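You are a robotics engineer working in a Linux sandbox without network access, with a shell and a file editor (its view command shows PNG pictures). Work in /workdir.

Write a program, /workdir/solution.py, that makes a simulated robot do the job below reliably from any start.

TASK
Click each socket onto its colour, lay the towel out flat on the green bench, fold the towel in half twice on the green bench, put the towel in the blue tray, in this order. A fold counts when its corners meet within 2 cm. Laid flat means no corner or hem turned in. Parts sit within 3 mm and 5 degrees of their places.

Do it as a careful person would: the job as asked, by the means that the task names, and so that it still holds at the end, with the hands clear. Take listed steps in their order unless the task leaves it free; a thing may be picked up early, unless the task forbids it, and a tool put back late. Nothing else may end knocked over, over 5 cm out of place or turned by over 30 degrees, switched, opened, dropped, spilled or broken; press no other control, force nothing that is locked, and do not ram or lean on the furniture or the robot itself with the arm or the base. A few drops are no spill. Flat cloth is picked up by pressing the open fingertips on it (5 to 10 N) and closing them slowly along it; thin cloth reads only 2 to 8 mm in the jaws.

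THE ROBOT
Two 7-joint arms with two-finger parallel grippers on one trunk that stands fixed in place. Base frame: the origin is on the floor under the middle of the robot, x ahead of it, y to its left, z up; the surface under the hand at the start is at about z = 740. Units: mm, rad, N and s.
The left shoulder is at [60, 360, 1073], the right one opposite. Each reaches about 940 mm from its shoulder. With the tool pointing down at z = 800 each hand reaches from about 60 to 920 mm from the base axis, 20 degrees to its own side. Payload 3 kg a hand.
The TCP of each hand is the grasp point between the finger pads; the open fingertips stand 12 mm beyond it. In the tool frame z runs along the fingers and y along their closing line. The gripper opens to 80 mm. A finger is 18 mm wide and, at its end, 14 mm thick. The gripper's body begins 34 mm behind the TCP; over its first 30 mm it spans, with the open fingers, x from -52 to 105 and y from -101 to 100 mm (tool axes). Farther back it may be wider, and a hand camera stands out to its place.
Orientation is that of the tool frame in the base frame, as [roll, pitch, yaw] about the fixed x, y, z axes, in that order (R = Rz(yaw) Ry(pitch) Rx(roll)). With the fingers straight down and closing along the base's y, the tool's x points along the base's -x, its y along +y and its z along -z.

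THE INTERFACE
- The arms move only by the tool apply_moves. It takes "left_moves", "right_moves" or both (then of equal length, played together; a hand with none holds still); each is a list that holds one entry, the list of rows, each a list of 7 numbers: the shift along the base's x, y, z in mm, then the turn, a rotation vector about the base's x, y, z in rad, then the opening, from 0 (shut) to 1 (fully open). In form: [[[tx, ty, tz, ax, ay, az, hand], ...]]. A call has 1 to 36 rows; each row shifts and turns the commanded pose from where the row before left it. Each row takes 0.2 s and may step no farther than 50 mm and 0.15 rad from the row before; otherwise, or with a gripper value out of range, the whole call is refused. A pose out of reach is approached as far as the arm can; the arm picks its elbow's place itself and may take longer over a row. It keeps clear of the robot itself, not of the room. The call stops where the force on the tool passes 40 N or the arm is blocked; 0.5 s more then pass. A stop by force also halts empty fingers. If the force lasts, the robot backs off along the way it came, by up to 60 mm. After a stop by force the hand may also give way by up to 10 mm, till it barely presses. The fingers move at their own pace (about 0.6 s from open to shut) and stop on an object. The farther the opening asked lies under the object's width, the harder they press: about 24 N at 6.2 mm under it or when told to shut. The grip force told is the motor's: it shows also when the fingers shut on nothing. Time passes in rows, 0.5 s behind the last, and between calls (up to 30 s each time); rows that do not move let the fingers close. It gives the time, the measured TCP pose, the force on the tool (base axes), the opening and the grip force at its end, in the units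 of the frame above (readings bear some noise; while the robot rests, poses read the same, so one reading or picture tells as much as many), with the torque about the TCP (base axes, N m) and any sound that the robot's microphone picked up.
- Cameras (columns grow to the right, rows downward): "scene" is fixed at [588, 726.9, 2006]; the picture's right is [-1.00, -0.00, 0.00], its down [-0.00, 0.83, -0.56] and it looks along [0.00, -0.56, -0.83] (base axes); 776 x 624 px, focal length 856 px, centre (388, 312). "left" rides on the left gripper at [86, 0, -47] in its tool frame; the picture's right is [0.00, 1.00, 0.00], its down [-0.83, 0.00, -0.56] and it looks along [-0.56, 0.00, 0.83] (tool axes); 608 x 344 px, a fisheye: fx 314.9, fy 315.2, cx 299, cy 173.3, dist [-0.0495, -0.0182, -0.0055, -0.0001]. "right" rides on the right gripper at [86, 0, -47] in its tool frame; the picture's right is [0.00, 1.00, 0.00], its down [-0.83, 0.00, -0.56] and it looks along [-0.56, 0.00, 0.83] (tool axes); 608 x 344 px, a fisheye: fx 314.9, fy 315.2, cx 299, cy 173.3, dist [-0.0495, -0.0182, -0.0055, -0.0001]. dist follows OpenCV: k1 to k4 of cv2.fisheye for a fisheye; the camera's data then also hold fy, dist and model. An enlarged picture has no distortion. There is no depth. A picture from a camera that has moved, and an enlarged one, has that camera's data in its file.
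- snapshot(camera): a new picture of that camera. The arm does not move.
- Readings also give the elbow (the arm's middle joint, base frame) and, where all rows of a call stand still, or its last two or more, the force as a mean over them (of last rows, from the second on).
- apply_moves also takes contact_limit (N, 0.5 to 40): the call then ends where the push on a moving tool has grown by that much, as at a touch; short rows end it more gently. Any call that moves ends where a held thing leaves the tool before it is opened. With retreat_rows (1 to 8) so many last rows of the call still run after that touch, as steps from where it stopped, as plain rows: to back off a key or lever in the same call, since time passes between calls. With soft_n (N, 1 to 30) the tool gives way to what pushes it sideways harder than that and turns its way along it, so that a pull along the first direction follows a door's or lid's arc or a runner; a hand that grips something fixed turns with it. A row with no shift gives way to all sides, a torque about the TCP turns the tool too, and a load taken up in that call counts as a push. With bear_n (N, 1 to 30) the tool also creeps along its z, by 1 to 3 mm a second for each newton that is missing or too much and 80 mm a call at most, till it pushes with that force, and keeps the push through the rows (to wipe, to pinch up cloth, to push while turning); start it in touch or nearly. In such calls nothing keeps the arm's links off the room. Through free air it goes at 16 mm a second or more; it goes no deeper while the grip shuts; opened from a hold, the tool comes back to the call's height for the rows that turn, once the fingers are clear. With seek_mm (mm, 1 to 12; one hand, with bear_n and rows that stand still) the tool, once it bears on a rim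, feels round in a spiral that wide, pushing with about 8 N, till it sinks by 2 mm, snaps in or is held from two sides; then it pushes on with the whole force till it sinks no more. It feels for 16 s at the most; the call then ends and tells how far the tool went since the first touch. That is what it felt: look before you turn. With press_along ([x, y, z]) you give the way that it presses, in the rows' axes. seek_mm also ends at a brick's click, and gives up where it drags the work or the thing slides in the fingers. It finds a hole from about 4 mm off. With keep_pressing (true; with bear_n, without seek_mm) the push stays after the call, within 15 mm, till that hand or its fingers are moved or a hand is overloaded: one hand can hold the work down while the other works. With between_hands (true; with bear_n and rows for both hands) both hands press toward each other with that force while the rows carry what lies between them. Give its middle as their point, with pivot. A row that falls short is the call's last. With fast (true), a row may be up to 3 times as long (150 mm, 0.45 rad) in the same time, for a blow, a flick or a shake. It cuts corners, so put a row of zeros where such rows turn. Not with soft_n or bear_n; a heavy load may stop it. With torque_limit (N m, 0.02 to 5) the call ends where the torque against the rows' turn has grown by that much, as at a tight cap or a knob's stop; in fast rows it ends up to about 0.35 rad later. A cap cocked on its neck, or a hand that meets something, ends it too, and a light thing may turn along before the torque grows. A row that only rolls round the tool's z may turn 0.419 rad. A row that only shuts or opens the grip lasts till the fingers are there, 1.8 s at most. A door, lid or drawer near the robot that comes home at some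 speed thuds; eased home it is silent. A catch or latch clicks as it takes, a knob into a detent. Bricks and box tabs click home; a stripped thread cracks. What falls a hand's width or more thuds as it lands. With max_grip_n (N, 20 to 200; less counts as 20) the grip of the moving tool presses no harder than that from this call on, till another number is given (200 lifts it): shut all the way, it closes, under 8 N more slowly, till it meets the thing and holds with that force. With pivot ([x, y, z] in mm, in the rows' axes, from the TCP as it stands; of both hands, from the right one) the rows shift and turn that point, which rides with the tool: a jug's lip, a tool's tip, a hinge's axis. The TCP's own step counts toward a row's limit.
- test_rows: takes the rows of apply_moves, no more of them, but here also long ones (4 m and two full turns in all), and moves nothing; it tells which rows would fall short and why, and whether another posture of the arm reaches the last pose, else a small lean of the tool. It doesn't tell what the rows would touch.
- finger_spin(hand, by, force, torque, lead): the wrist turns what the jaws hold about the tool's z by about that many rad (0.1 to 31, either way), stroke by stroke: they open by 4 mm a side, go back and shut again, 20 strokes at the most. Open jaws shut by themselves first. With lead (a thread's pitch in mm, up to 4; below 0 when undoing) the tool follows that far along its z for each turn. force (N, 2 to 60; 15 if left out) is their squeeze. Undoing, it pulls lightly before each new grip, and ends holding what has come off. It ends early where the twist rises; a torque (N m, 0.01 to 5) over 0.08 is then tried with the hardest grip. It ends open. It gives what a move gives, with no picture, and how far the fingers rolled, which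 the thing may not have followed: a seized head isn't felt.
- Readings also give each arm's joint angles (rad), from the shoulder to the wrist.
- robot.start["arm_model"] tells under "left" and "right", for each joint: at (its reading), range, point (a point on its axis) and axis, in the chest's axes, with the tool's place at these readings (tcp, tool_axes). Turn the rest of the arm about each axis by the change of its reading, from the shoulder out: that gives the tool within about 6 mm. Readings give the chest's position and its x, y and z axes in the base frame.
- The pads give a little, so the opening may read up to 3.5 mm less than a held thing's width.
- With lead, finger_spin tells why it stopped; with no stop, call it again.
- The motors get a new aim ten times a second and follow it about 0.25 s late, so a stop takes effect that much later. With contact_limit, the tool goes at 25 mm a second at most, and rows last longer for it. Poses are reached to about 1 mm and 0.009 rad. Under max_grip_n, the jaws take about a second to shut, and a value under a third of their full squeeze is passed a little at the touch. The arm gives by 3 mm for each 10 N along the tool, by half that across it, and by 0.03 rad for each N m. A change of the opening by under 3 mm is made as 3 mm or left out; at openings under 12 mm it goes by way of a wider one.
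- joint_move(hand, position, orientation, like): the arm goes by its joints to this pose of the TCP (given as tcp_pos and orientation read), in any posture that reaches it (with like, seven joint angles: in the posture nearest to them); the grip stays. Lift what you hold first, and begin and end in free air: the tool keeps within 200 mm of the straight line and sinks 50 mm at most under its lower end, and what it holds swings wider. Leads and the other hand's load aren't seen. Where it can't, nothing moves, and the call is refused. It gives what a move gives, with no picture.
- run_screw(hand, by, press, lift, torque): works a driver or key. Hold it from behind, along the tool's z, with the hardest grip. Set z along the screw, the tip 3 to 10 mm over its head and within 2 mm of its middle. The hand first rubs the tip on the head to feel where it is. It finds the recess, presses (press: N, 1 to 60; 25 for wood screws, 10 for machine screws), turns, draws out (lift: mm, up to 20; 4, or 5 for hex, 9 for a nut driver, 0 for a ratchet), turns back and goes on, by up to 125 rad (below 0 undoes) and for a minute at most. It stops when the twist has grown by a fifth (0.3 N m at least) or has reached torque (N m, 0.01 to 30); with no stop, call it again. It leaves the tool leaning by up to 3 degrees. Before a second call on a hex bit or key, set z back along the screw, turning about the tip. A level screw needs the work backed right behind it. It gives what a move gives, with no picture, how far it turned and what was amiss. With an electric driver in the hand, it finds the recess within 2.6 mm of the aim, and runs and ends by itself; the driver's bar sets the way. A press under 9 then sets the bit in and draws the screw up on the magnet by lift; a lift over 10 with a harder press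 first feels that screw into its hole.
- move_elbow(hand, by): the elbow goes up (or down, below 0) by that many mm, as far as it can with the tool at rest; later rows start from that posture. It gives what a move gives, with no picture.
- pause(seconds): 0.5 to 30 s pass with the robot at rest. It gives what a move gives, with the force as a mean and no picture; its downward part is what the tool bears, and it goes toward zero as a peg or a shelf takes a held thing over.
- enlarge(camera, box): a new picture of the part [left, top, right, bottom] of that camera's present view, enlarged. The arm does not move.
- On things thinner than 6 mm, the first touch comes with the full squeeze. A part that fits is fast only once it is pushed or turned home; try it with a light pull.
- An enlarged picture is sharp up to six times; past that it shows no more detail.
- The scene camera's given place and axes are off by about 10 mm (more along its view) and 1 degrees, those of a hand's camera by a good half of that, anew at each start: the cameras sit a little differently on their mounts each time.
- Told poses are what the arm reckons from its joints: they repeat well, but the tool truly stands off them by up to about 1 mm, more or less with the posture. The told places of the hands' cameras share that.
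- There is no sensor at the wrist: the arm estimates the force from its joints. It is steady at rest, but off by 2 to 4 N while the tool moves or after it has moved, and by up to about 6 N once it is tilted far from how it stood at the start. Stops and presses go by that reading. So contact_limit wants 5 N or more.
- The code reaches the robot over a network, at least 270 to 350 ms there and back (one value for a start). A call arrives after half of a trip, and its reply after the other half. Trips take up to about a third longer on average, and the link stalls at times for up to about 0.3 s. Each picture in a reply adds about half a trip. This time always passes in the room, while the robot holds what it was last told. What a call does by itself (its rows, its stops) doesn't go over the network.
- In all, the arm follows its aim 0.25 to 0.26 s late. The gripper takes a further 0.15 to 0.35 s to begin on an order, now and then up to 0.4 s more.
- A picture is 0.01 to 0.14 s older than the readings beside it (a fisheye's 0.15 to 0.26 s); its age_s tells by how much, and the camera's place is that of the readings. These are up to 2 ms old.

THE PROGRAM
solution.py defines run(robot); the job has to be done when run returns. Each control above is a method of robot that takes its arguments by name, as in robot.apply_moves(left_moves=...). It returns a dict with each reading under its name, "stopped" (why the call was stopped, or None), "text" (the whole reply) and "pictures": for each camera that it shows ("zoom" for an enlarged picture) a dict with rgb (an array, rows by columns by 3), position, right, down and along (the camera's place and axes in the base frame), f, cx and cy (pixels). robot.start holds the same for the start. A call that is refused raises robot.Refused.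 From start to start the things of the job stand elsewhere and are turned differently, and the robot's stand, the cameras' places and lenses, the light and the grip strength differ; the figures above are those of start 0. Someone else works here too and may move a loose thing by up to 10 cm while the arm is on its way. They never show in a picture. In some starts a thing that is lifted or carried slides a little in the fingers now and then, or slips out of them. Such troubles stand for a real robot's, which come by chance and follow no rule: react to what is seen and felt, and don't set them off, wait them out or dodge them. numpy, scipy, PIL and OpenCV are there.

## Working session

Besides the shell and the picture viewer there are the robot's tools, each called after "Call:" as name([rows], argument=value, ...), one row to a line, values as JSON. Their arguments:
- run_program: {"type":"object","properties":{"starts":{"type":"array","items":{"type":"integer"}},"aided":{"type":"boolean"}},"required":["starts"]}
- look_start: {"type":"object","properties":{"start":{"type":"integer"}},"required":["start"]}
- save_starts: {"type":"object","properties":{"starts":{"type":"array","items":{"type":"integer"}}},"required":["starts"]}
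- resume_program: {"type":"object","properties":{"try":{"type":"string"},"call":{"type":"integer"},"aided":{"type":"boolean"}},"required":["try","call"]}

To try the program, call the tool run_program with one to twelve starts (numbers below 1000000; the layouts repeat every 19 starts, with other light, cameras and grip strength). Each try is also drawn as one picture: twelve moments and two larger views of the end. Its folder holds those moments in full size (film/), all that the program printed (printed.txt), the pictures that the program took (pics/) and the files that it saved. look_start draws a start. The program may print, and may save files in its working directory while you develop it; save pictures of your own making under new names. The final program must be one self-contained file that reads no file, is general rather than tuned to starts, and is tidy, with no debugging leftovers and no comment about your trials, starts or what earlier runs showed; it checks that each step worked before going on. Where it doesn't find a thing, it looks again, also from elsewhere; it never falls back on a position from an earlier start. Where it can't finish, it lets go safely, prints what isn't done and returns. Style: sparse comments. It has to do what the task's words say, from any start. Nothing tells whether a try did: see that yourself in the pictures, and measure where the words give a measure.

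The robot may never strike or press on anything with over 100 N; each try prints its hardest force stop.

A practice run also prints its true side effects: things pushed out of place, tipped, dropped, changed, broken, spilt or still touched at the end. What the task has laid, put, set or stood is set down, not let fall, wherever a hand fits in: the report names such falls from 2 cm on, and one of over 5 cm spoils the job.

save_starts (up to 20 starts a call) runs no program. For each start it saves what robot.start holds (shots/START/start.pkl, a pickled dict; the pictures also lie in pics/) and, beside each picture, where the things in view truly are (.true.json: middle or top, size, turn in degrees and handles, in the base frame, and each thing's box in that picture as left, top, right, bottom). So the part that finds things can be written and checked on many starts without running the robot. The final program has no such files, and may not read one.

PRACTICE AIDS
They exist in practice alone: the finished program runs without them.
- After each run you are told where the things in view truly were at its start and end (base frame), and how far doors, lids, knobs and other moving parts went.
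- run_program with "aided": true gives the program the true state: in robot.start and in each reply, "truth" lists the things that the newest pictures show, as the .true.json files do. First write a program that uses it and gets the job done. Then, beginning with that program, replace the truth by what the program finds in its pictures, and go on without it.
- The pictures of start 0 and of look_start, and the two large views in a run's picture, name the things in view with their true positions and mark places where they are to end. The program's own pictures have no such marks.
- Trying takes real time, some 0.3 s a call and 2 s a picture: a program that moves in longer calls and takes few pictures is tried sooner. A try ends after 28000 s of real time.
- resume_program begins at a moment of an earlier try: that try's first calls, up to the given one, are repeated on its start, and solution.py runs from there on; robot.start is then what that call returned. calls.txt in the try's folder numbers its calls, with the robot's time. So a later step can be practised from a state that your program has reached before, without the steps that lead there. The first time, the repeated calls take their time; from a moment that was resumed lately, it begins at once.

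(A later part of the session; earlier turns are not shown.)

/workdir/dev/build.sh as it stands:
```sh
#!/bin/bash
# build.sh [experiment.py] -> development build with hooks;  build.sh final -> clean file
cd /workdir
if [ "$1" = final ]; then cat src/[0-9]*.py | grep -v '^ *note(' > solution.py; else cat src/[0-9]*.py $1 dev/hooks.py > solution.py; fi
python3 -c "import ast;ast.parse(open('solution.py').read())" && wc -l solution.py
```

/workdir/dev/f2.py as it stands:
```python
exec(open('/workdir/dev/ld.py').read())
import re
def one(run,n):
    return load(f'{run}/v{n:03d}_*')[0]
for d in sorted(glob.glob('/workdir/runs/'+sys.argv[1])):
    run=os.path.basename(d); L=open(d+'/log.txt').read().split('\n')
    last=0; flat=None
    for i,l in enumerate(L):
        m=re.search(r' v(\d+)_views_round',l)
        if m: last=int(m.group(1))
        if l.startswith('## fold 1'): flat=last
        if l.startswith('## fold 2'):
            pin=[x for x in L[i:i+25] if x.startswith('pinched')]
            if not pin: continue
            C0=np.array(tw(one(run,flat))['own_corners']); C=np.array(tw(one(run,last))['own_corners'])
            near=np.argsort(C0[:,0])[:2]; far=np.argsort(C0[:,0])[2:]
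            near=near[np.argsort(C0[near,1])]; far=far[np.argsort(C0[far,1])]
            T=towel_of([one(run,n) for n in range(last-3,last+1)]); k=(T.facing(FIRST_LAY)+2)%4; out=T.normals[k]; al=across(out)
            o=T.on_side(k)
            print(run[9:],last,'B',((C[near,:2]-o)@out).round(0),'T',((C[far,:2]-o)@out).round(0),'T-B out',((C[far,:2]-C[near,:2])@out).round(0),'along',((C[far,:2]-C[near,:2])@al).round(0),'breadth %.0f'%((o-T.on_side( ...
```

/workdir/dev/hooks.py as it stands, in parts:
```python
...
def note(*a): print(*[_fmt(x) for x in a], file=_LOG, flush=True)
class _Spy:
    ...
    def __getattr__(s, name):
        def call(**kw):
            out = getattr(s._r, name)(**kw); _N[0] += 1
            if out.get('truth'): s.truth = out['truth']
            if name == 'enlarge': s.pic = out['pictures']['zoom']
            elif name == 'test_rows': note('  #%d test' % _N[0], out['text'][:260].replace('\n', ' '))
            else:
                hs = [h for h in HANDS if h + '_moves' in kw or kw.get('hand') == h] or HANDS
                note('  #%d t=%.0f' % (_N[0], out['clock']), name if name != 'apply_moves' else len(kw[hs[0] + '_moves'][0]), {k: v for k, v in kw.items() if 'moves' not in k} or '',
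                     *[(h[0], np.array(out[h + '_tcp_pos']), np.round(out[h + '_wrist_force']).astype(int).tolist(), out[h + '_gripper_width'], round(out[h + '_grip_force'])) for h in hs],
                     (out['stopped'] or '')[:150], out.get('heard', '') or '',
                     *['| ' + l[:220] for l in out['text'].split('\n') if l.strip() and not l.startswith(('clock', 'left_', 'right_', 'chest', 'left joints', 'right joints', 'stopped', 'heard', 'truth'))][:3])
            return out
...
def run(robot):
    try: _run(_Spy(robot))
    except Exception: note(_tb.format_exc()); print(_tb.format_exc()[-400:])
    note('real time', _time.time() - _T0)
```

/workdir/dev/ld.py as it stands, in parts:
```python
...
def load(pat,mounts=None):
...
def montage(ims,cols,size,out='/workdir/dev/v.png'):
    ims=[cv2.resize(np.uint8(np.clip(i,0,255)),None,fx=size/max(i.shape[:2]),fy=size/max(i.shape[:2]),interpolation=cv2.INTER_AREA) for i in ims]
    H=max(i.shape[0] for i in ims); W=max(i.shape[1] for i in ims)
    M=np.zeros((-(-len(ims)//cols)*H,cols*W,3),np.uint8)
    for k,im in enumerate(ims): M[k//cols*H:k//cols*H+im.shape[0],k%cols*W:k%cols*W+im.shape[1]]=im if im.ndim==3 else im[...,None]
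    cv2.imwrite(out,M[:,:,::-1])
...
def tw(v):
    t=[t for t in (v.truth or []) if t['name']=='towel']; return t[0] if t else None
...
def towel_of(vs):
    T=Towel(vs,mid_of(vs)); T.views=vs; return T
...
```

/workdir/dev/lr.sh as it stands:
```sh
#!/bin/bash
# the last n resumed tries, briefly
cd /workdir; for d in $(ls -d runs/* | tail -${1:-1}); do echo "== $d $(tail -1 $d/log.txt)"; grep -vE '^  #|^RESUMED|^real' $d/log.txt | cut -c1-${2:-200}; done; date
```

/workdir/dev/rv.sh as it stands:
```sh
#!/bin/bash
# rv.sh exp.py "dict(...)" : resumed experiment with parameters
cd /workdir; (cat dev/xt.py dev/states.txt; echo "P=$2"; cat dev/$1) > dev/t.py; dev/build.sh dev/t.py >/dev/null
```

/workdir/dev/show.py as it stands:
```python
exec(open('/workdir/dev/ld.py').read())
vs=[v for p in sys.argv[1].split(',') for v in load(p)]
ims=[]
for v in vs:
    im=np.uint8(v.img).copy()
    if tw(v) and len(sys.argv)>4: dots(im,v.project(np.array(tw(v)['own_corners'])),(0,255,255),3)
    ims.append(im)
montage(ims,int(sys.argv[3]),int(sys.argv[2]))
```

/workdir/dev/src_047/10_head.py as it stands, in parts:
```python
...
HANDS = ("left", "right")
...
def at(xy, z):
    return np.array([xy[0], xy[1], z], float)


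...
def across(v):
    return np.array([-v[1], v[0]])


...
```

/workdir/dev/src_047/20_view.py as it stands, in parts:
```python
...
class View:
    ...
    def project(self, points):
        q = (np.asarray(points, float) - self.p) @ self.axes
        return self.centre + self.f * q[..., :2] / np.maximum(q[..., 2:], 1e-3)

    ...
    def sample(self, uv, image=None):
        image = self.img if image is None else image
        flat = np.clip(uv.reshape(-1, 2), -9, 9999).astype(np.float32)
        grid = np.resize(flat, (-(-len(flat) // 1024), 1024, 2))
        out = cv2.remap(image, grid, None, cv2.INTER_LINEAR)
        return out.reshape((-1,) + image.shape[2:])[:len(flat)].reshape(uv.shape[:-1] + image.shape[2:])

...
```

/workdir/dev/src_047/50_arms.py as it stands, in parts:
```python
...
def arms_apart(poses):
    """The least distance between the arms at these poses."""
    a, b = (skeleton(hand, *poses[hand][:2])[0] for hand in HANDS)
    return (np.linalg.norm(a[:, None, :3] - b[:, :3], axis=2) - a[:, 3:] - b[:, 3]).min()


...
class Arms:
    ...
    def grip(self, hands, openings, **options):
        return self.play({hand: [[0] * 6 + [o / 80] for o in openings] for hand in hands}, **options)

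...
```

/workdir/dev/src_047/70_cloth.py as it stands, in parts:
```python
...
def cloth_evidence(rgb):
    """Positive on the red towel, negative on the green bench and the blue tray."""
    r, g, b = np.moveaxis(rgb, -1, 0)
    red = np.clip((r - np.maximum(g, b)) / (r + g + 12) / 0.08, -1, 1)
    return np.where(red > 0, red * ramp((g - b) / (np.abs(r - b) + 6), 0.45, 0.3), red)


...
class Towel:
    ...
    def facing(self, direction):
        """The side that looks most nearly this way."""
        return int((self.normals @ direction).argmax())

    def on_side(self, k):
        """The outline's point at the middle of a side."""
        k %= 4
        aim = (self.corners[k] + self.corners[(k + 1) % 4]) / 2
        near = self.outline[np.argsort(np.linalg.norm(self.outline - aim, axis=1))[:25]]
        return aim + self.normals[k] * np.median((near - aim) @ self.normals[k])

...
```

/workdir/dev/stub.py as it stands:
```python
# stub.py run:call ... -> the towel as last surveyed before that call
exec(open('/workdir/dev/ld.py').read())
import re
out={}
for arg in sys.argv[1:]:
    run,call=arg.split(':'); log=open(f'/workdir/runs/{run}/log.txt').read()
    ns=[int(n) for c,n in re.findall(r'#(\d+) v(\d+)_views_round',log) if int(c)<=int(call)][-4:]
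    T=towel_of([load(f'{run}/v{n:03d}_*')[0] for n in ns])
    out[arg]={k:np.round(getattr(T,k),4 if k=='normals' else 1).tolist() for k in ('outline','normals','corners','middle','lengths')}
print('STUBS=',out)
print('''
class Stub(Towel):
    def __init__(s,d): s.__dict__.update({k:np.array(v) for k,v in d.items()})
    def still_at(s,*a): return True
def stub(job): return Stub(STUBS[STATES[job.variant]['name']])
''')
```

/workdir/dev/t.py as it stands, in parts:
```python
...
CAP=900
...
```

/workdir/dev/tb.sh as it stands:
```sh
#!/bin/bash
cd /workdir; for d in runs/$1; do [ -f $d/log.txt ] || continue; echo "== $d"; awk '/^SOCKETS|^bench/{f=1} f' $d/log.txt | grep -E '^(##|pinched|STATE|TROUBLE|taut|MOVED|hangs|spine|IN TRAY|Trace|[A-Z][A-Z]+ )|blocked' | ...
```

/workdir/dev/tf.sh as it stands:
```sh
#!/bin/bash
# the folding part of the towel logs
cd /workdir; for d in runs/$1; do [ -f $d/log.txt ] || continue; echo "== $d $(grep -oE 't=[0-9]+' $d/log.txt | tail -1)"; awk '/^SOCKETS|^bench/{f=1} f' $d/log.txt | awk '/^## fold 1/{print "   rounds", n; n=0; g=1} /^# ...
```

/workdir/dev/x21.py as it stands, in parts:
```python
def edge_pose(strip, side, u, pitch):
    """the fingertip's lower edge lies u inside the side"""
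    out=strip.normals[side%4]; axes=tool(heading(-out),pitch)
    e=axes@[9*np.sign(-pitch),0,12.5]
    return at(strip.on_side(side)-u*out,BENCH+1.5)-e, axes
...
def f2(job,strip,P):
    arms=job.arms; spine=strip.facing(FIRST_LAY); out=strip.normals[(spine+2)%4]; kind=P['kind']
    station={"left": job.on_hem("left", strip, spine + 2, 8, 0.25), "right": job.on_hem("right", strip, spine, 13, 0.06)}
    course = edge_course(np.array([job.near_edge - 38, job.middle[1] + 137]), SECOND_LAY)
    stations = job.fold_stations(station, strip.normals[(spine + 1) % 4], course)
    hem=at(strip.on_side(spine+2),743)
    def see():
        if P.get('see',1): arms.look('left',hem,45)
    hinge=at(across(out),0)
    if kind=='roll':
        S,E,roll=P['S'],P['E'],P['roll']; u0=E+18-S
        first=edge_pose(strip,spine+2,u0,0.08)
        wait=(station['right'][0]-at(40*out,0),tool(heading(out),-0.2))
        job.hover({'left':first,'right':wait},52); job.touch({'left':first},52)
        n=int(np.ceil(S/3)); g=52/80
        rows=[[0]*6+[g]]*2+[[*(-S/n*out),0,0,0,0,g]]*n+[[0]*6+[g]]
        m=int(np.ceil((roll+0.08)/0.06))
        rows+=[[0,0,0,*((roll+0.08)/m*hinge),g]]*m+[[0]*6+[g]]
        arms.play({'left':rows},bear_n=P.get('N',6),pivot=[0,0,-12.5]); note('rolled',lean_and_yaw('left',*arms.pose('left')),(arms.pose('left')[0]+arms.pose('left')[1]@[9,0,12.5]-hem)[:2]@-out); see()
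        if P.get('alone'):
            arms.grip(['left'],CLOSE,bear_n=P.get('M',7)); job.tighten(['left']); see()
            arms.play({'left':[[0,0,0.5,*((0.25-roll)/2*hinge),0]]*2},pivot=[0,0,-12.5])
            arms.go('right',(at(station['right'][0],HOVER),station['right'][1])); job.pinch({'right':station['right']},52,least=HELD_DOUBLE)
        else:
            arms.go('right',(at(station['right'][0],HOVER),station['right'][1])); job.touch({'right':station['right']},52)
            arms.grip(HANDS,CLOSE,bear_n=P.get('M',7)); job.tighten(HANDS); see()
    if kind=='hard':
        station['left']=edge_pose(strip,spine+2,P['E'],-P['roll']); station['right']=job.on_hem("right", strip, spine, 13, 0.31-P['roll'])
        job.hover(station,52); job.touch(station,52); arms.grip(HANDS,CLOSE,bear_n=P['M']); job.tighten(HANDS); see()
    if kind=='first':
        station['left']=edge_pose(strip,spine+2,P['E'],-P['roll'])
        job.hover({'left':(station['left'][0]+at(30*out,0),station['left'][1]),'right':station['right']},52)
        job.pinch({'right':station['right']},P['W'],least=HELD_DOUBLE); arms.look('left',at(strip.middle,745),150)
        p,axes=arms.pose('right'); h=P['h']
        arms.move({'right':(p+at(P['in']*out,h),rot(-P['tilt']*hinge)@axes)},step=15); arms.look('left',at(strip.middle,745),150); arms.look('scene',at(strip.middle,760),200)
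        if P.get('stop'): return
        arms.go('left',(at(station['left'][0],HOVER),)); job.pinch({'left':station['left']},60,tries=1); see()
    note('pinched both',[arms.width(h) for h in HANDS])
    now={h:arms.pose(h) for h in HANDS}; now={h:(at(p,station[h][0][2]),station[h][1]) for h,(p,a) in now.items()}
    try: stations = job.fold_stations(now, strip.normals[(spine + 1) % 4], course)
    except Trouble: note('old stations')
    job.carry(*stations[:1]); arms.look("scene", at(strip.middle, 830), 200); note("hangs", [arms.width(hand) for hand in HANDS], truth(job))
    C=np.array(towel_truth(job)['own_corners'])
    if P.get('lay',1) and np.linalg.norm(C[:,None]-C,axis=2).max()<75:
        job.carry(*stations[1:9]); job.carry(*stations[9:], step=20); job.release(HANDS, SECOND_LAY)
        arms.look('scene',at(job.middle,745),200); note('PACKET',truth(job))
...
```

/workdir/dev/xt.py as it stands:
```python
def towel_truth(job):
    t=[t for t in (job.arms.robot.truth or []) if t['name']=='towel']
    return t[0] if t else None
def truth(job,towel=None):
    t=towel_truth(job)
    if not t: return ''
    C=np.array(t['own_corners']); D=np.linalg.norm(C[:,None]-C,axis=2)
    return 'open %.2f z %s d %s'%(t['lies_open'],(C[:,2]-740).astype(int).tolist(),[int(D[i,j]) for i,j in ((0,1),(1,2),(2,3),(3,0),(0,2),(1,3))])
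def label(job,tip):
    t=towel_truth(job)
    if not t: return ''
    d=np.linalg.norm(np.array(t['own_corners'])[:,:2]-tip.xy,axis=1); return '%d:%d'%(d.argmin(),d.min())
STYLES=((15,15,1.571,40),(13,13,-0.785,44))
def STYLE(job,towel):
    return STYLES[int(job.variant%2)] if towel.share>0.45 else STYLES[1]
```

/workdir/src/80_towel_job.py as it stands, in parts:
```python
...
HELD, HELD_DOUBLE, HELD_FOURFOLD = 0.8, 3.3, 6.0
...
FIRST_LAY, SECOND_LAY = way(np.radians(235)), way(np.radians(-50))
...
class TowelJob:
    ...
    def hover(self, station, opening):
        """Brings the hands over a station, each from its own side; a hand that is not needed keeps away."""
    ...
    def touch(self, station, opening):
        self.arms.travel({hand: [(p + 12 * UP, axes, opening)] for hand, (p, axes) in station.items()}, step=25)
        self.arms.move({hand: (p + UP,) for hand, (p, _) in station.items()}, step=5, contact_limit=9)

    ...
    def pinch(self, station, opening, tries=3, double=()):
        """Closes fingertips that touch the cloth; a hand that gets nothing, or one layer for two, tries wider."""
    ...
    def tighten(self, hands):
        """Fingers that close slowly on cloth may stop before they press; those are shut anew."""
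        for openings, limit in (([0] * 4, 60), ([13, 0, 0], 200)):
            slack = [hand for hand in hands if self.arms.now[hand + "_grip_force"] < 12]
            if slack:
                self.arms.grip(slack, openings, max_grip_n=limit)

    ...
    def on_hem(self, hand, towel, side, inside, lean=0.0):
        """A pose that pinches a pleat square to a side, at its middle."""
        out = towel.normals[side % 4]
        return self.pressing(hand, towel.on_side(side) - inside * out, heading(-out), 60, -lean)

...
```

```bash
cd /workdir; sed -i 's/ | cut -c1-${2:-130}; done/ | uniq | grep -v "^real" | cut -c1-${2:-130} | head -40; done/' dev/tf.sh
python3 - <<'E'
s=open('/workdir/dev/hooks.py').read()
s=s.replace("            if out.get('truth'): s.truth","            if out.get('clock',0)>globals().get('HARD_CAP',1e9): raise KeyboardInterrupt('HARD CAP')\n            if out.get('truth'): s.truth").replace("    except Exception: note(_tb","    except KeyboardInterrupt: note('HARD CAP')\n    except Exception: note(_tb")
open('/workdir/dev/hooks.py','w').write(s)
E
cat > dev/q.py <<'E'
exec(open('/workdir/dev/ld.py').read())
import re
ims=[]
for d in sorted(glob.glob('/workdir/runs/'+sys.argv[1])):
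    run=os.path.basename(d); L=open(d+'/log.txt').read().split('\n')
    for i,l in enumerate(L):
        if l.startswith('## fold 2'):
            n=[x for x in L[i:i+20] if re.match(r'v\d+_fold_again',x)]; pin=[x for x in L[i:i+25] if x.startswith('pinched')]
            if not n: continue
            v=load(f'{run}/{n[0]}')[0]; im=np.uint8(np.clip(v.img*1.4,0,255)); h=im.shape[0]; im=im[int(h*.42):int(h*.95)].copy()
            im=cv2.resize(im,(460,int(460*im.shape[0]/im.shape[1])))
            cv2.putText(im,run[9:]+' '+l[10:]+' '+pin[0][8:],(4,18),0,0.6,(255,255,255),2); ims.append(im)
montage(ims,3,460)
E
python3 dev/q.py '050_*'; python3 dev/f2.py '050_*'
```

```text
400 44 B [-3. -1.] T [ 0. -2.] T-B out [ 3. -1.] along [1. 1.] breadth 188 pinched (3.20 2.30)
400 90 B [-3. -4.] T [-2.  1.] T-B out [2. 5.] along [10.  2.] breadth 183 pinched (2.30 2.20)
401 77 B [-1. -2.] T [ 1. -1.] T-B out [2. 2.] along [6. 1.] breadth 186 pinched (2.20 5.10)
402 44 B [-8. -1.] T [0. 2.] T-B out [8. 3.] along [ 2. -1.] breadth 184 pinched (3.40 4.20)
402 86 B [-11.  -6.] T [-5. -1.] T-B out [6. 6.] along [ 3. -1.] breadth 180 pinched (2.20 3.60)
403 49 B [2. 1.] T [4. 4.] T-B out [2. 3.] along [ 6. -1.] breadth 187 pinched (2.10 3.90)
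403 99 B [-0. -3.] T [4. 2.] T-B out [4. 5.] along [ 3. -2.] breadth 187 pinched (2.10 3.60)
405 68 B [-2. -6.] T [2. 0.] T-B out [4. 6.] along [ 2. -3.] breadth 183 pinched (5.10 5.50)
406 48 B [-7. -5.] T [-2. -4.] T-B out [5. 1.] along [-0. -2.] breadth 189 pinched (2.30 2.90)
406 94 B [-4. -7.] T [ 3. -5.] T-B out [7. 2.] along [6. 4.] breadth 184 pinched (0.00 2.30)
408 44 B [-7. -7.] T [-3. -1.] T-B out [4. 6.] along [ 1. -1.] breadth 182 pinched (2.10 4.90)
414 57 B [-6. -1.] T [-1.  1.] T-B out [6. 3.] along [ 3. -2.] breadth 188 pinched (2.50 3.60)
414 103 B [-1.  0.] T [-2.  1.] T-B out [-1.  1.] along [8. 3.] breadth 186 pinched (2.60 4.00)
417 64 B [-1.  3.] T [6. 6.] T-B out [7. 3.] along [ 2. -4.] breadth 184 pinched (3.80 4.00)
```

View /workdir/dev/v.png

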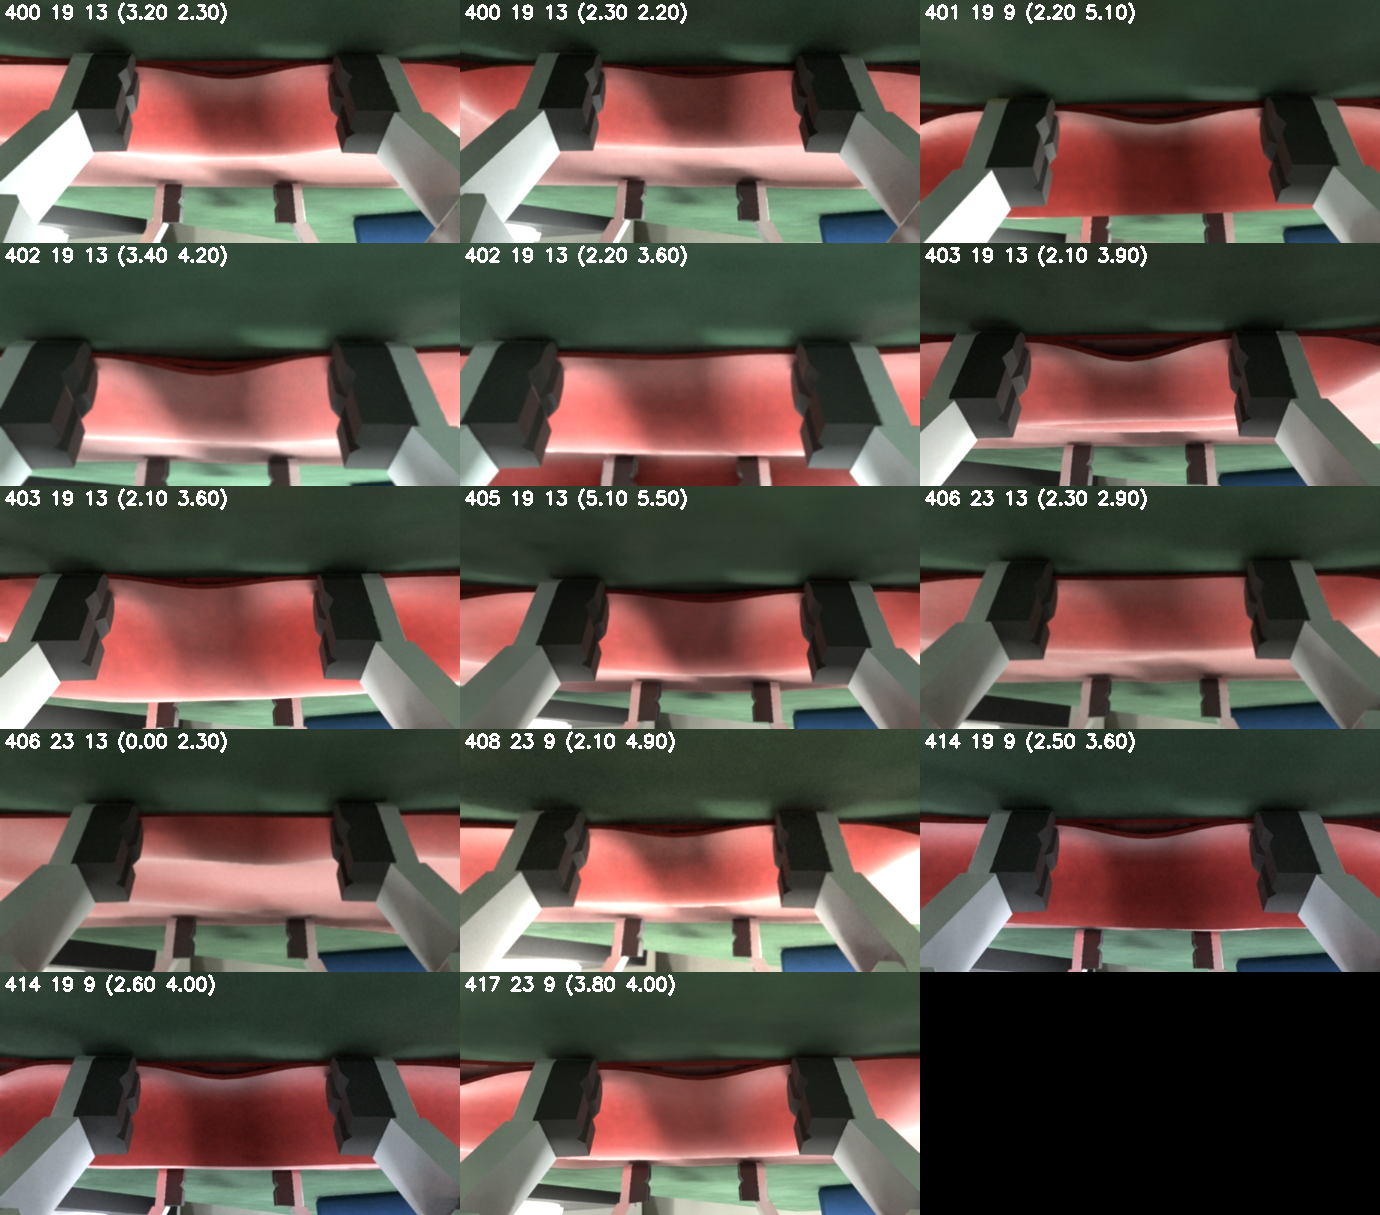

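```bash
cd /workdir; cat > dev/q2.py <<'E'
exec(open('/workdir/dev/ld.py').read())
import re
def one(run,n): return load(f'{run}/v{n:03d}_*')[0]
ims=[]
for d in sorted(glob.glob('/workdir/runs/'+sys.argv[1])):
    run=os.path.basename(d); L=open(d+'/log.txt').read().split('\n'); last=0
    for i,l in enumerate(L):
        m=re.search(r' v(\d+)_views_round',l)
        if m: last=int(m.group(1))
        if l.startswith('## fold 1'): flat=last
        if l.startswith('## fold 2'):
            n=[x for x in L[i:i+20] if re.match(r'v\d+_fold_again',x)]; pin=[x for x in L[i:i+25] if x.startswith('pinched')]
            if not n: continue
            v=load(f'{run}/{n[0]}')[0]; T=towel_of([one(run,n) for n in range(last-3,last+1)]); k=(T.facing(FIRST_LAY)+2)%4; out=T.normals[k]; o=T.on_side(k)
            us=np.arange(-15,40,0.25); res=[]
            for a in (-50,-34,0,34,50):
                P=np.array([at(o-u*out+a*across(out),741) for u in us]); e=cloth_evidence(v.sample(v.project(P)))
                res.append(us[np.argmax(e>0.3)])
            p=np.array(v.now['left_tcp_pos']); A=Rotation.from_euler('xyz',v.now['left_orientation']).as_matrix(); e=p+A@[9,0,12.5]
            C0=np.array(tw(one(run,flat))['own_corners']); C=np.array(tw(one(run,last))['own_corners']); C1=np.array(tw(v)['own_corners']) if tw(v) else C
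            order=np.argsort(C0[:,0]); hang=[x for x in L[i:i+30] if x.startswith('hangs')]
            z=np.array(eval(re.search(r'z (\[.*?\])',hang[0]).group(1)))[order] if hang else ''
            print(run[9:],l[10:],pin[0][8:],'hem',np.array(res).round(),'finger %.1f z %.1f'%((e[:2]-o)@-out,e[2]),'corners BBTT moved',((C1-C)[order,:2]@-out).round(),z)
E
python3 dev/q2.py '050_*'; cat dev/x16.py | head -40;  grep -n 'pressing\|lean' dev/src_042/80_towel_job.py | tail -8; dev/tb.sh '042_*' | grep -A2 'fold 2' | grep -E 'pinched|hangs' | paste - - | cut -c1-140
```

```text
400 19 13 (3.20 2.30) hem [17. 28. 18. 38. 16.] finger 10.0 z 739.9 corners BBTT moved [10.  9.  9. 10.] [-45 -46 -37 -43]
400 19 13 (2.30 2.20) hem [ 19.  28.  20. -15.  18.] finger 10.0 z 739.7 corners BBTT moved [11.  7. 12.  8.] [-95 -81 -32 -36]
401 19 9 (2.20 5.10) hem [ 14.  30.  16. -15.  15.] finger 10.3 z 739.9 corners BBTT moved [1. 0. 0. 2.] [-107 -108  -30  -39]
402 19 13 (3.40 4.20) hem [ 17.  30.  23. -15. -15.] finger 10.2 z 739.7 corners BBTT moved [12.  9.  9. 12.] [-47 -45 -38 -37]
402 19 13 (2.20 3.60) hem [ 17.  29.  20. -15.  27.] finger 10.5 z 739.8 corners BBTT moved [9. 5. 8. 5.] [-124 -108  -36  -37]
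403 19 13 (2.10 3.90) hem [17. 38. 18. 39. 17.] finger 10.5 z 739.5 corners BBTT moved [8. 9. 9. 9.] [-90 -90 -42 -41]
403 19 13 (2.10 3.60) hem [18. 36. 20. 36. 17.] finger 10.5 z 739.7 corners BBTT moved [1. 2. 2. 2.] [-94 -93 -34 -42]
405 19 13 (5.10 5.50) hem [15. 12. 18. 36. 14.] finger 10.9 z 739.9 corners BBTT moved [ 8. 11.  9. 11.] [-45 -40 -33 -41]
406 23 13 (2.30 2.90) hem [ 24. -15.  25.  32.  22.] finger 12.5 z 740.1 corners BBTT moved [12. 13. 12. 13.] [-106 -107  -36  -39]
406 23 13 (0.00 2.30) hem [ 22. -15.  22. -15.  21.] finger 12.4 z 739.9 corners BBTT moved [16. 15. 16. 15.] 
408 23 9 (2.10 4.90) hem [21. 13. 24. 36. 24.] finger 12.8 z 739.6 corners BBTT moved [13. 10. 14. 11.] [  1   1 -21 -41]
414 19 9 (2.50 3.60) hem [ 18.  38.  18. -15.  17.] finger 9.5 z 739.8 corners BBTT moved [-1. -0.  0.  1.] [-46 -45 -38 -33]
414 19 9 (2.60 4.00) hem [ 17.  38.  19. -15.  18.] finger 11.7 z 739.9 corners BBTT moved [1. 1. 2. 2.] [-87 -98 -33 -43]
417 23 9 (3.80 4.00) hem [18. 34. 20. 37. 20.] finger 12.8 z 740.3 corners BBTT moved [13. 12. 14. 13.] [-47 -49 -30 -44]
def run(robot):
    arms=Arms(robot)
    for my in (-240,-100):
      for yl,yr in ((-1.57,1.57),(1.57,-1.57),(-1.57,-1.57)):
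        Y={'left':yl,'right':yr}
        st=lambda x,z:ease({h:(np.array([x,my+SIDE[h]*140,z]),tool(Y[h])) for h in HANDS})
        arms.move({h:[st(540,HANG)[h]+(0,)] for h in HANDS})
        for h in HANDS: arms.straighten(h)
        for x,z in ((330,HANG),(260,HANG),(230,HANG),(230,HANG-100),(300,HANG-140)):
            s=st(x,z); stop=arms.move({h:[s[h]] for h in HANDS},step=30)
            note('AT',my,yl,yr,x,z,[(norm(arms.tcp(h)-s[h][0]),norm(rotvec(arms.pose(h)[1]@s[h][1].T)),norm(lean_and_yaw(h,*s[h])[:3])) for h in HANDS],arms_apart(s),stop)
            if z==HANG-100: arms.look('scene',np.array([300,my,1000.]),450)
334:        self.carry({hand: (at(here, max(here[2], BENCH + 300)), tool(lean_and_yaw(hand, here, axes)[3]))}, *down, step=35)
344:                end = self.pressing(hand, xy + shift, heading(shift) + turn, 30)
361:            start, end = (self.pressing(hand, corner - inside * out, heading(out) + turn, 10) for inside in (2 * towel.gaps[k] + 25, 8))
363:            anchor = self.pressing(other, spot, 0, 10)
372:        arms.grip([other], [0] * 3, bear_n=10, keep_pressing=True)
419:                station[hand] = self.pressing(hand, towel.on_side(side) - 11 * out, heading(-out), 60)
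433:            for hand, side, inside, lean in (("left", spine + 2, 7, 0.12), ("right", spine, 13, 0.06)):
435:                station[hand] = self.pressing(hand, strip.on_side(side) - inside * out, heading(-out), 60, -lean)
pinched (2.50 4.70)	hangs (2.50 4.30) v058_fold open 0.10 z [19,1,1,23] d [74,85,66,42,93,91]
pinched (3.10 4.00)	hangs (2.80 4.00) v098_fold open 0.10 z [21,1,1,29] d [101,22,115,41,104,120]
pinched (2.30 3.60)	hangs (2.30 3.60) v054_fold open 0.10 z [1,1,20,22] d [83,107,46,47,72,116]
pinched (2.30 6.50)	hangs (2.30 6.40) v086_fold open 0.07 z [21,1,1,22] d [52,19,38,54,69,37]
pinched (5.20 5.80)	hangs (2.20 5.60) v110_fold open 0.09 z [19,30,9,1] d [41,86,24,90,106,78]
pinched (4.30 4.10)	hangs (3.80 4.10) v050_fold open 0.06 z [22,27,15,14] d [51,20,27,11,35,45]
pinched (6.40 6.10)	hangs (6.10 3.50) v046_fold open 0.06 z [19,19,24,24] d [13,9,41,20,22,33]
pinched (3.30 3.90)	hangs (3.20 3.90) v043_fold open 0.06 z [18,20,22,15] d [17,34,7,15,18,32]
pinched (4.40 5.70)	hangs (4.40 5.70) v054_fold open 0.06 z [24,26,21,22] d [37,22,13,2,15,36]
pinched (2.30 4.20)	hangs (2.30 4.20) v079_fold open 0.09 z [23,1,1,25] d [82,74,56,26,65,97]
pinched (2.30 4.20)	hangs (2.30 4.20) v111_fold open 0.08 z [1,1,21,29] d [10,89,19,84,96,79]
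pinched (2.30 3.80)	hangs (2.30 3.80) v050_fold open 0.11 z [26,24,1,1] d [66,88,44,85,61,129]
pinched (2.30 4.10)	hangs (2.30 4.10) v086_fold open 0.08 z [1,30,19,1] d [63,39,66,54,69,88]
pinched (4.90 4.20)	hangs (4.50 4.20) v062_fold open 0.06 z [16,30,23,24] d [18,26,35,17,21,21]
pinched (4.20 3.60)	hangs (4.00 3.60) v062_fold open 0.06 z [21,17,20,33] d [8,23,18,44,29,38]
```

```bash
cd /workdir; for s in 400 402 403 406 408 414; do echo $s $(grep -B4 -A1 -m1 '^## fold 2' runs/050_start$s/log.txt | grep -oE '#[0-9]+ (t=[0-9]+|v[0-9]+)' | tr '\n' ' '); done; grep -m1 -B12 -A12 '^TROUBLE' runs/050_start413/log.txt | cut -c1-330
```

```text
400 #126 t=305 #127 v043 #128 v044 #129 t=311
402 #128 t=294 #129 v043 #130 v044 #131 t=300
403 #145 t=343 #146 v048 #147 v049 #148 t=349
406 #140 t=341 #141 v047 #142 v048 #143 t=347
408 #125 t=297 #126 v043 #127 v044 #128 t=303
414 #183 t=448 #184 v056 #185 v057 #186 t=454
  #49 t=98 11  (r [544.2,-570.9,1084.9] (0 0 -2) 79.80 0)  
  #50 v022_overlook right
tray [560.0,-552.0] 0.00 0.60
  #51 t=103 18  (l [680.1,-29.7,1107.6] (1 1 0) 80.00 0) (r [415.9,-322.2,1105.9] (-1 1 -1) 79.80 0)  
  #52 v023_views_round left
  #53 v024_views_round right
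  #54 t=108 12  (l [416.5,-14.6,1106.4] (1 -1 1) 80.00 0) (r [679.4,-307.8,1105.7] (-1 1 -1) 79.80 0)  
  #55 v025_views_round left
  #56 v026_views_round right
STATE 0.44 open 0.31 z [1, 1, 11, 1] d [124, 122, 224, 149, 123, 272] [91.7,651.8,96.9,675.1] [6.6,1.1,1.4,4.5] [5.3,30.3,1.3,20.4] [0.0,0.0,0.0,0.0]
## drag right [223.0,-84.0] [80.0,0.0]
  #57 t=115 25  (l [401.3,492.9,1074.5] (0 -1 1) 30.40 0) (r [306.3,-358.6,928.0] (0 0 -1) 30.20 0)   | right hand out of reach, approached as far as the arm can: row 16 (row 16: joint 2, 4 at its end (1 is at the shoulder); short by 32.0 mm and 0.14 rad)
TROUBLE a hand did not get through: out of reach
  #58 t=117 1  (l [401.3,492.5,1074.7] (0 0 0) 40.30 0) (r [306.3,-358.3,928.1] (0 1 -1) 40.00 0)  
  #59 t=119 5  (l [407.0,542.0,1094.2] (0 0 0) 40.30 0) (r [300.4,-408.0,948.3] (0 0 -1) 40.00 0)  
  #60 t=123 18  (l [679.0,-30.8,1106.9] (1 0 0) 80.00 0) (r [418.2,-323.8,1106.5] (-1 1 -1) 80.00 0)  
  #61 v027_views_round left
  #62 v028_views_round right
  #63 t=128 12  (l [417.6,-14.3,1107.0] (2 0 -1) 80.00 0) (r [678.4,-307.0,1105.2] (-1 1 -1) 80.00 0)  
  #64 v029_views_round left
  #65 v030_views_round right
  #66 t=133 joint_move {'hand': 'right', 'position': [678.4, -307.0, 1105.2], 'orientation': [-3.137, 0.002, -0.78], 'like': [0.08549612062862458, 0.1978907517730949, 0.0, 1.667, 0.0, 1.276701901816698, -2.2760919402979756]} (r [678.5,-306.6,1104.8] (0 0 -1) 80.00 0)  
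straightened right [-1.93,-0.83,1.58,1.67,0.84,1.5,-2.78] [0.05,0.2,0.03,1.72,0.0,1.22,-2.28] 2.35
STATE 0.45 open 0.31 z [1, 1, 11, 1] d [124, 122, 224, 149, 123, 272] [90.9,640.5,92.8,675.5] [3.0,0.9,9.8,4.6] [8.5,38.4,0.3,35.9] [0.0,0.0,0.0,0.0]
## drag right [223.0,-79.0] [80.0,0.0]
```

```bash
cd /workdir; python3 dev/show.py '050_start413/v02[3-6]*' 420 4; A="050_start408:127 050_start403:147 050_start406:142"; (python3 dev/state.py $A; python3 dev/stub.py $A) > dev/states.txt
python3 - <<'E'
s=open('/workdir/dev/x21.py').read()
a=s.index("    if kind=='roll':"); b=s.index("    if kind=='first':")
s=s[:a]+'''    if kind=='hard':
        W=P['W']; station['left']=edge_pose(strip,spine+2,P['E'],-P['roll']); station['right']=job.on_hem("right", strip, spine, 10, P.get('rroll',0.31-P['roll']))
        note('apart',arms_apart(station))
        job.hover(station,W); job.touch(station,W); arms.grip(HANDS,[W,W,W,*np.arange(W,0,-P.get('dw',8)),0,0,0],bear_n=P['M']); job.tighten(HANDS); see()
'''+s[b:]
s=s.replace("job.pinch({'right':station['right']},P['W'],least=HELD_DOUBLE)","job.touch({'right':station['right']},P['W']); job.pinch({'right':station['right']},P['W'],double=['right'])").replace("job.pinch({'left':station['left']},60,tries=1)","job.touch({'left':station['left']},P['V']); job.pinch({'left':station['left']},P['V'],tries=1)").replace("P.get('lay',1)","P.get('lay',0)").replace('spine, 13, 0.06)','spine, 10, 0.06)')
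open('/workdir/dev/x21.py','w').write(s)
E
dev/rv.sh x21.py "dict(kind='hard',E=10,roll=0.08,W=76,M=12)"
```

```text
(no output)
```

View /workdir/dev/v.png

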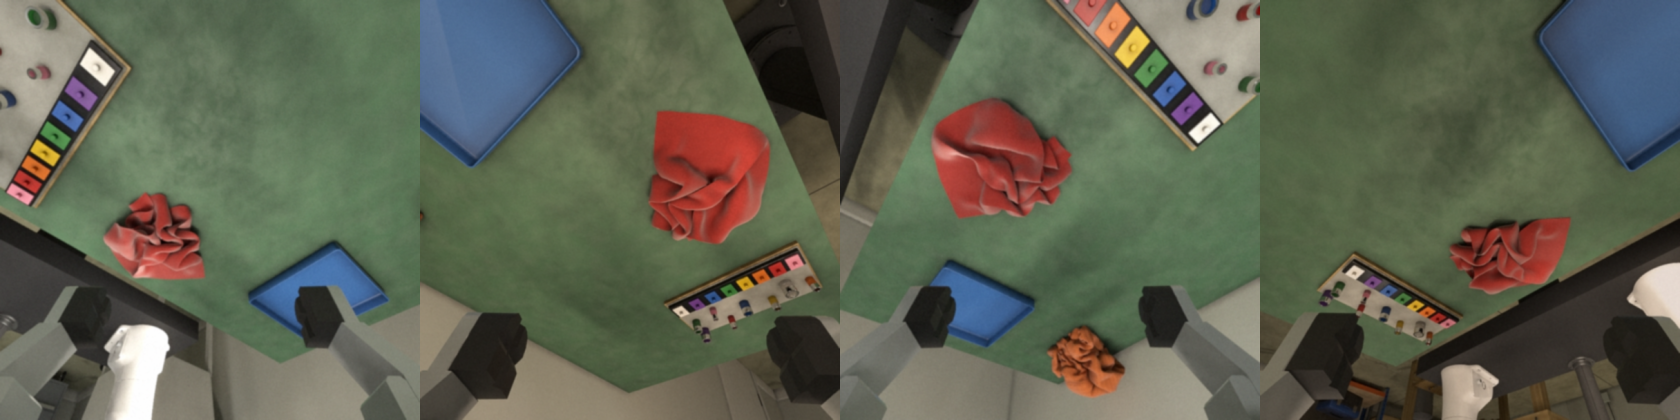

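Call:
resume_program(try="050_start408", call=127, aided=true)

```text
start 408: the program ran to its end; ended at 332 s after 12 calls; force stops 0; side effects: towel tray was pushed out of place; shop towel is still touched; picture: runs/051_start408/film.png
truly, at the start (base frame, mm): socket rail middle [515.0, 162.0, 763.0], turned -90.0 degrees; banded socket middle [601.0, 255.0, 768.0], turned -66.0 degrees; banded socket middle [554.0, 277.0, 768.0], turned -36.0 degrees; banded socket middle [400.0, 320.0, 756.0], turned -65.0 degrees; banded socket middle [564.0, 229.0, 768.0], turned 78.0 degrees; banded socket middle [351.0, 224.0, 768.0], turned -71.0 degrees; banded socket middle [345.0, 343.0, 752.0], turned 11.0 degrees; banded socket middle [349.0, 269.0, 768.0], turned -40.0 degrees; banded socket middle [439.0, 229.0, 768.0], turned 147.0 degrees; towel middle [526.0, -78.0, 761.0], its own corners [[551.0, -105.0, 741.0], [603.0, -1.0, 745.0], [491.0, -9.0, 741.0], [490.0, -201.0, 741.0]], 22% lying open; green bench top [720.0, -110.0, 740.0], turned -90.0 degrees; towel tray top [498.0, -428.0, 744.0], turned -95.0 degrees; socket board middle [515.0, 220.0, 746.0], turned -90.0 degrees; blue tray middle [498.0, -428.0, 755.0], turned -95.0 degrees
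truly, at the end (base frame, mm): socket rail middle [515.0, 162.0, 763.0], turned -90.0 degrees; banded socket middle [601.0, 255.0, 768.0], turned -66.0 degrees; banded socket middle [554.0, 277.0, 768.0], turned -36.0 degrees; banded socket middle [400.0, 320.0, 756.0], turned -65.0 degrees; banded socket middle [564.0, 229.0, 768.0], turned 78.0 degrees; banded socket middle [351.0, 224.0, 768.0], turned -71.0 degrees; banded socket middle [345.0, 343.0, 752.0], turned 11.0 degrees; banded socket middle [349.0, 269.0, 768.0], turned -40.0 degrees; banded socket middle [439.0, 229.0, 768.0], turned 147.0 degrees; towel middle [527.0, -124.0, 857.0], its own corners [[592.0, -50.0, 777.0], [561.0, -45.0, 776.0], [543.0, -80.0, 741.0], [588.0, -52.0, 779.0]], 7% lying open; green bench top [720.0, -110.0, 740.0], turned -90.0 degrees; towel tray top [560.0, -519.0, 744.0], turned -90.0 degrees; socket board middle [515.0, 220.0, 746.0], turned -90.0 degrees; blue tray middle [560.0, -519.0, 755.0], turned -90.0 degrees
```

```bash
cd /workdir; dev/lr.sh
```

```text
== runs/051_start408 real time 446.58
VARIANT {'kind': 'hard', 'E': 10, 'roll': 0.08, 'W': 76, 'M': 12}
apart 84.26
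pinched both (8.00 3.80)
hangs (8.00 3.80) open 0.07 z [36, 37, 1, 38] d [41, 54, 63, 4, 65, 38]
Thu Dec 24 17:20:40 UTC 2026
```

```bash
cd /workdir; python3 dev/show.py '051_start408/v00*' 560 2 1; grep '#' runs/051_start408/log.txt | cut -c1-150
```

```text
  #1 t=304 17  (l [567.7,-60.8,814.3] (-1 1 -1) 75.90 0) (r [477.0,-184.8,813.9] (2 0 -1) 75.90 0)  
  #2 t=306 2  (l [568.6,-62.3,767.0] (1 -1 0) 75.90 0) (r [476.4,-185.6,768.2] (1 0 -1) 75.90 0)  
  #3 t=308 3 {'contact_limit': 9} (l [568.1,-61.0,755.8] (-1 0 1) 75.90 0) (r [476.0,-185.5,757.7] (1 0 -1) 75.90 0)  
  #4 t=320 16 {'bear_n': 12} (l [568.4,-63.5,755.1] (-2 -1 11) 8.00 19) (r [477.9,-183.7,755.6] (0 2 14) 3.80 7)   | the right forearm leant on someth
  #5 t=321 4 {'max_grip_n': 60} (r [477.9,-183.7,755.6] (0 2 13) 3.80 7)  
  #6 t=328 3 {'max_grip_n': 200} (r [477.7,-183.9,755.7] (1 1 2) 3.80 4)  
  #7 v001_see left
  #8 t=331 8  (l [568.8,-60.5,937.9] (0 -2 -2) 8.00 19) (r [475.9,-186.2,939.7] (3 2 -2) 3.80 4)  
  #9 v002_f2 scene
```

View /workdir/dev/v.png

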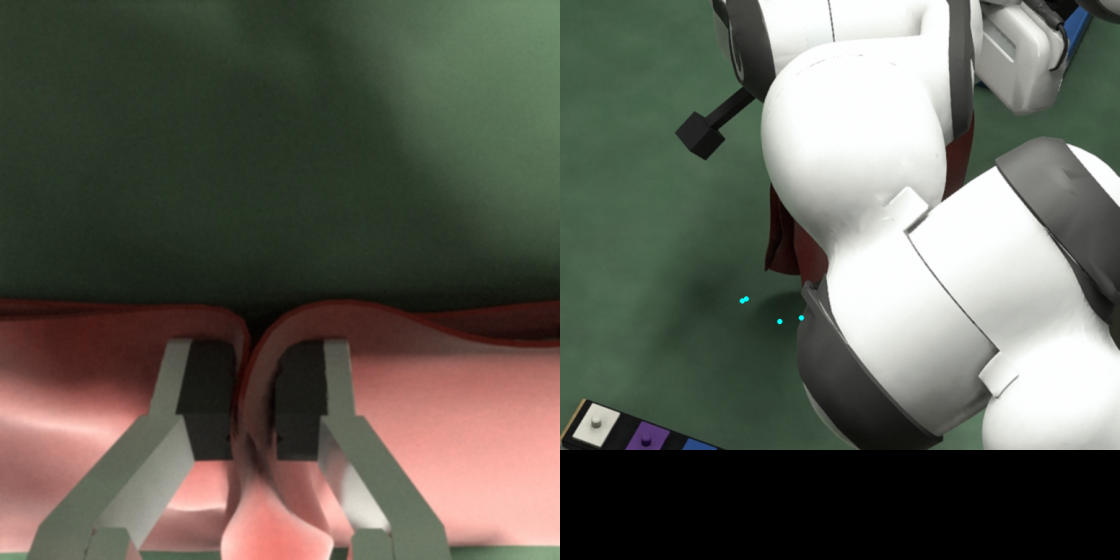

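```bash
cd /workdir; sed -i 's/l\[:220\]/l[:300]/' dev/hooks.py; grep '#4 ' runs/051_start408/log.txt | cut -c130-500; grep -c leant runs/050_*/log.txt runs/047_*/log.txt | grep -v ':0'; dev/rv.sh x21.py "{'kind':'first','E':5,'roll':0.2,'W':60,'V':60,'h':70,'in':12,'tilt':0.0}"
```

```text
rearm leant on something, up to 6 N
```

Call:
resume_program(try="050_start408", call=127, aided=true)

```text
start 408: the program ran to its end; ended at 330 s after 18 calls; force stops 0; side effects: towel tray was pushed out of place; shop towel is still touched; picture: runs/052_start408/film.png
truly, at the start (base frame, mm): socket rail middle [515.0, 162.0, 763.0], turned -90.0 degrees; banded socket middle [601.0, 255.0, 768.0], turned -66.0 degrees; banded socket middle [554.0, 277.0, 768.0], turned -36.0 degrees; banded socket middle [400.0, 320.0, 756.0], turned -65.0 degrees; banded socket middle [564.0, 229.0, 768.0], turned 78.0 degrees; banded socket middle [351.0, 224.0, 768.0], turned -71.0 degrees; banded socket middle [345.0, 343.0, 752.0], turned 11.0 degrees; banded socket middle [349.0, 269.0, 768.0], turned -40.0 degrees; banded socket middle [439.0, 229.0, 768.0], turned 147.0 degrees; towel middle [526.0, -78.0, 761.0], its own corners [[551.0, -105.0, 741.0], [603.0, -1.0, 745.0], [491.0, -9.0, 741.0], [490.0, -201.0, 741.0]], 22% lying open; green bench top [720.0, -110.0, 740.0], turned -90.0 degrees; towel tray top [498.0, -428.0, 744.0], turned -95.0 degrees; socket board middle [515.0, 220.0, 746.0], turned -90.0 degrees; blue tray middle [498.0, -428.0, 755.0], turned -95.0 degrees
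truly, at the end (base frame, mm): socket rail middle [515.0, 162.0, 763.0], turned -90.0 degrees; banded socket middle [601.0, 255.0, 768.0], turned -66.0 degrees; banded socket middle [554.0, 277.0, 768.0], turned -36.0 degrees; banded socket middle [400.0, 320.0, 756.0], turned -65.0 degrees; banded socket middle [564.0, 229.0, 768.0], turned 78.0 degrees; banded socket middle [351.0, 224.0, 768.0], turned -71.0 degrees; banded socket middle [345.0, 343.0, 752.0], turned 11.0 degrees; banded socket middle [349.0, 269.0, 768.0], turned -40.0 degrees; banded socket middle [439.0, 229.0, 768.0], turned 147.0 degrees; towel middle [536.0, -115.0, 863.0], its own corners [[605.0, -50.0, 790.0], [595.0, -43.0, 799.0], [590.0, -53.0, 782.0], [597.0, -68.0, 786.0]], 9% lying open; green bench top [720.0, -110.0, 740.0], turned -90.0 degrees; towel tray top [560.0, -519.0, 744.0], turned -90.0 degrees; socket board middle [515.0, 220.0, 746.0], turned -90.0 degrees; blue tray middle [560.0, -519.0, 755.0], turned -90.0 degrees
```

```bash
cd /workdir; dev/lr.sh; python3 dev/show.py '052_start408/v00*' 450 3
```

```text
== runs/052_start408 real time 67.81
VARIANT {'kind': 'first', 'E': 5, 'roll': 0.2, 'W': 60, 'V': 60, 'h': 70, 'in': 12, 'tilt': 0.0}
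pinched (4.90)
pinched (6.60)
pinched both (6.60 4.90)
hangs (5.20 4.90) open 0.09 z [50, 60, 42, 47] d [16, 20, 17, 19, 17, 27]
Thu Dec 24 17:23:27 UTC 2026
```

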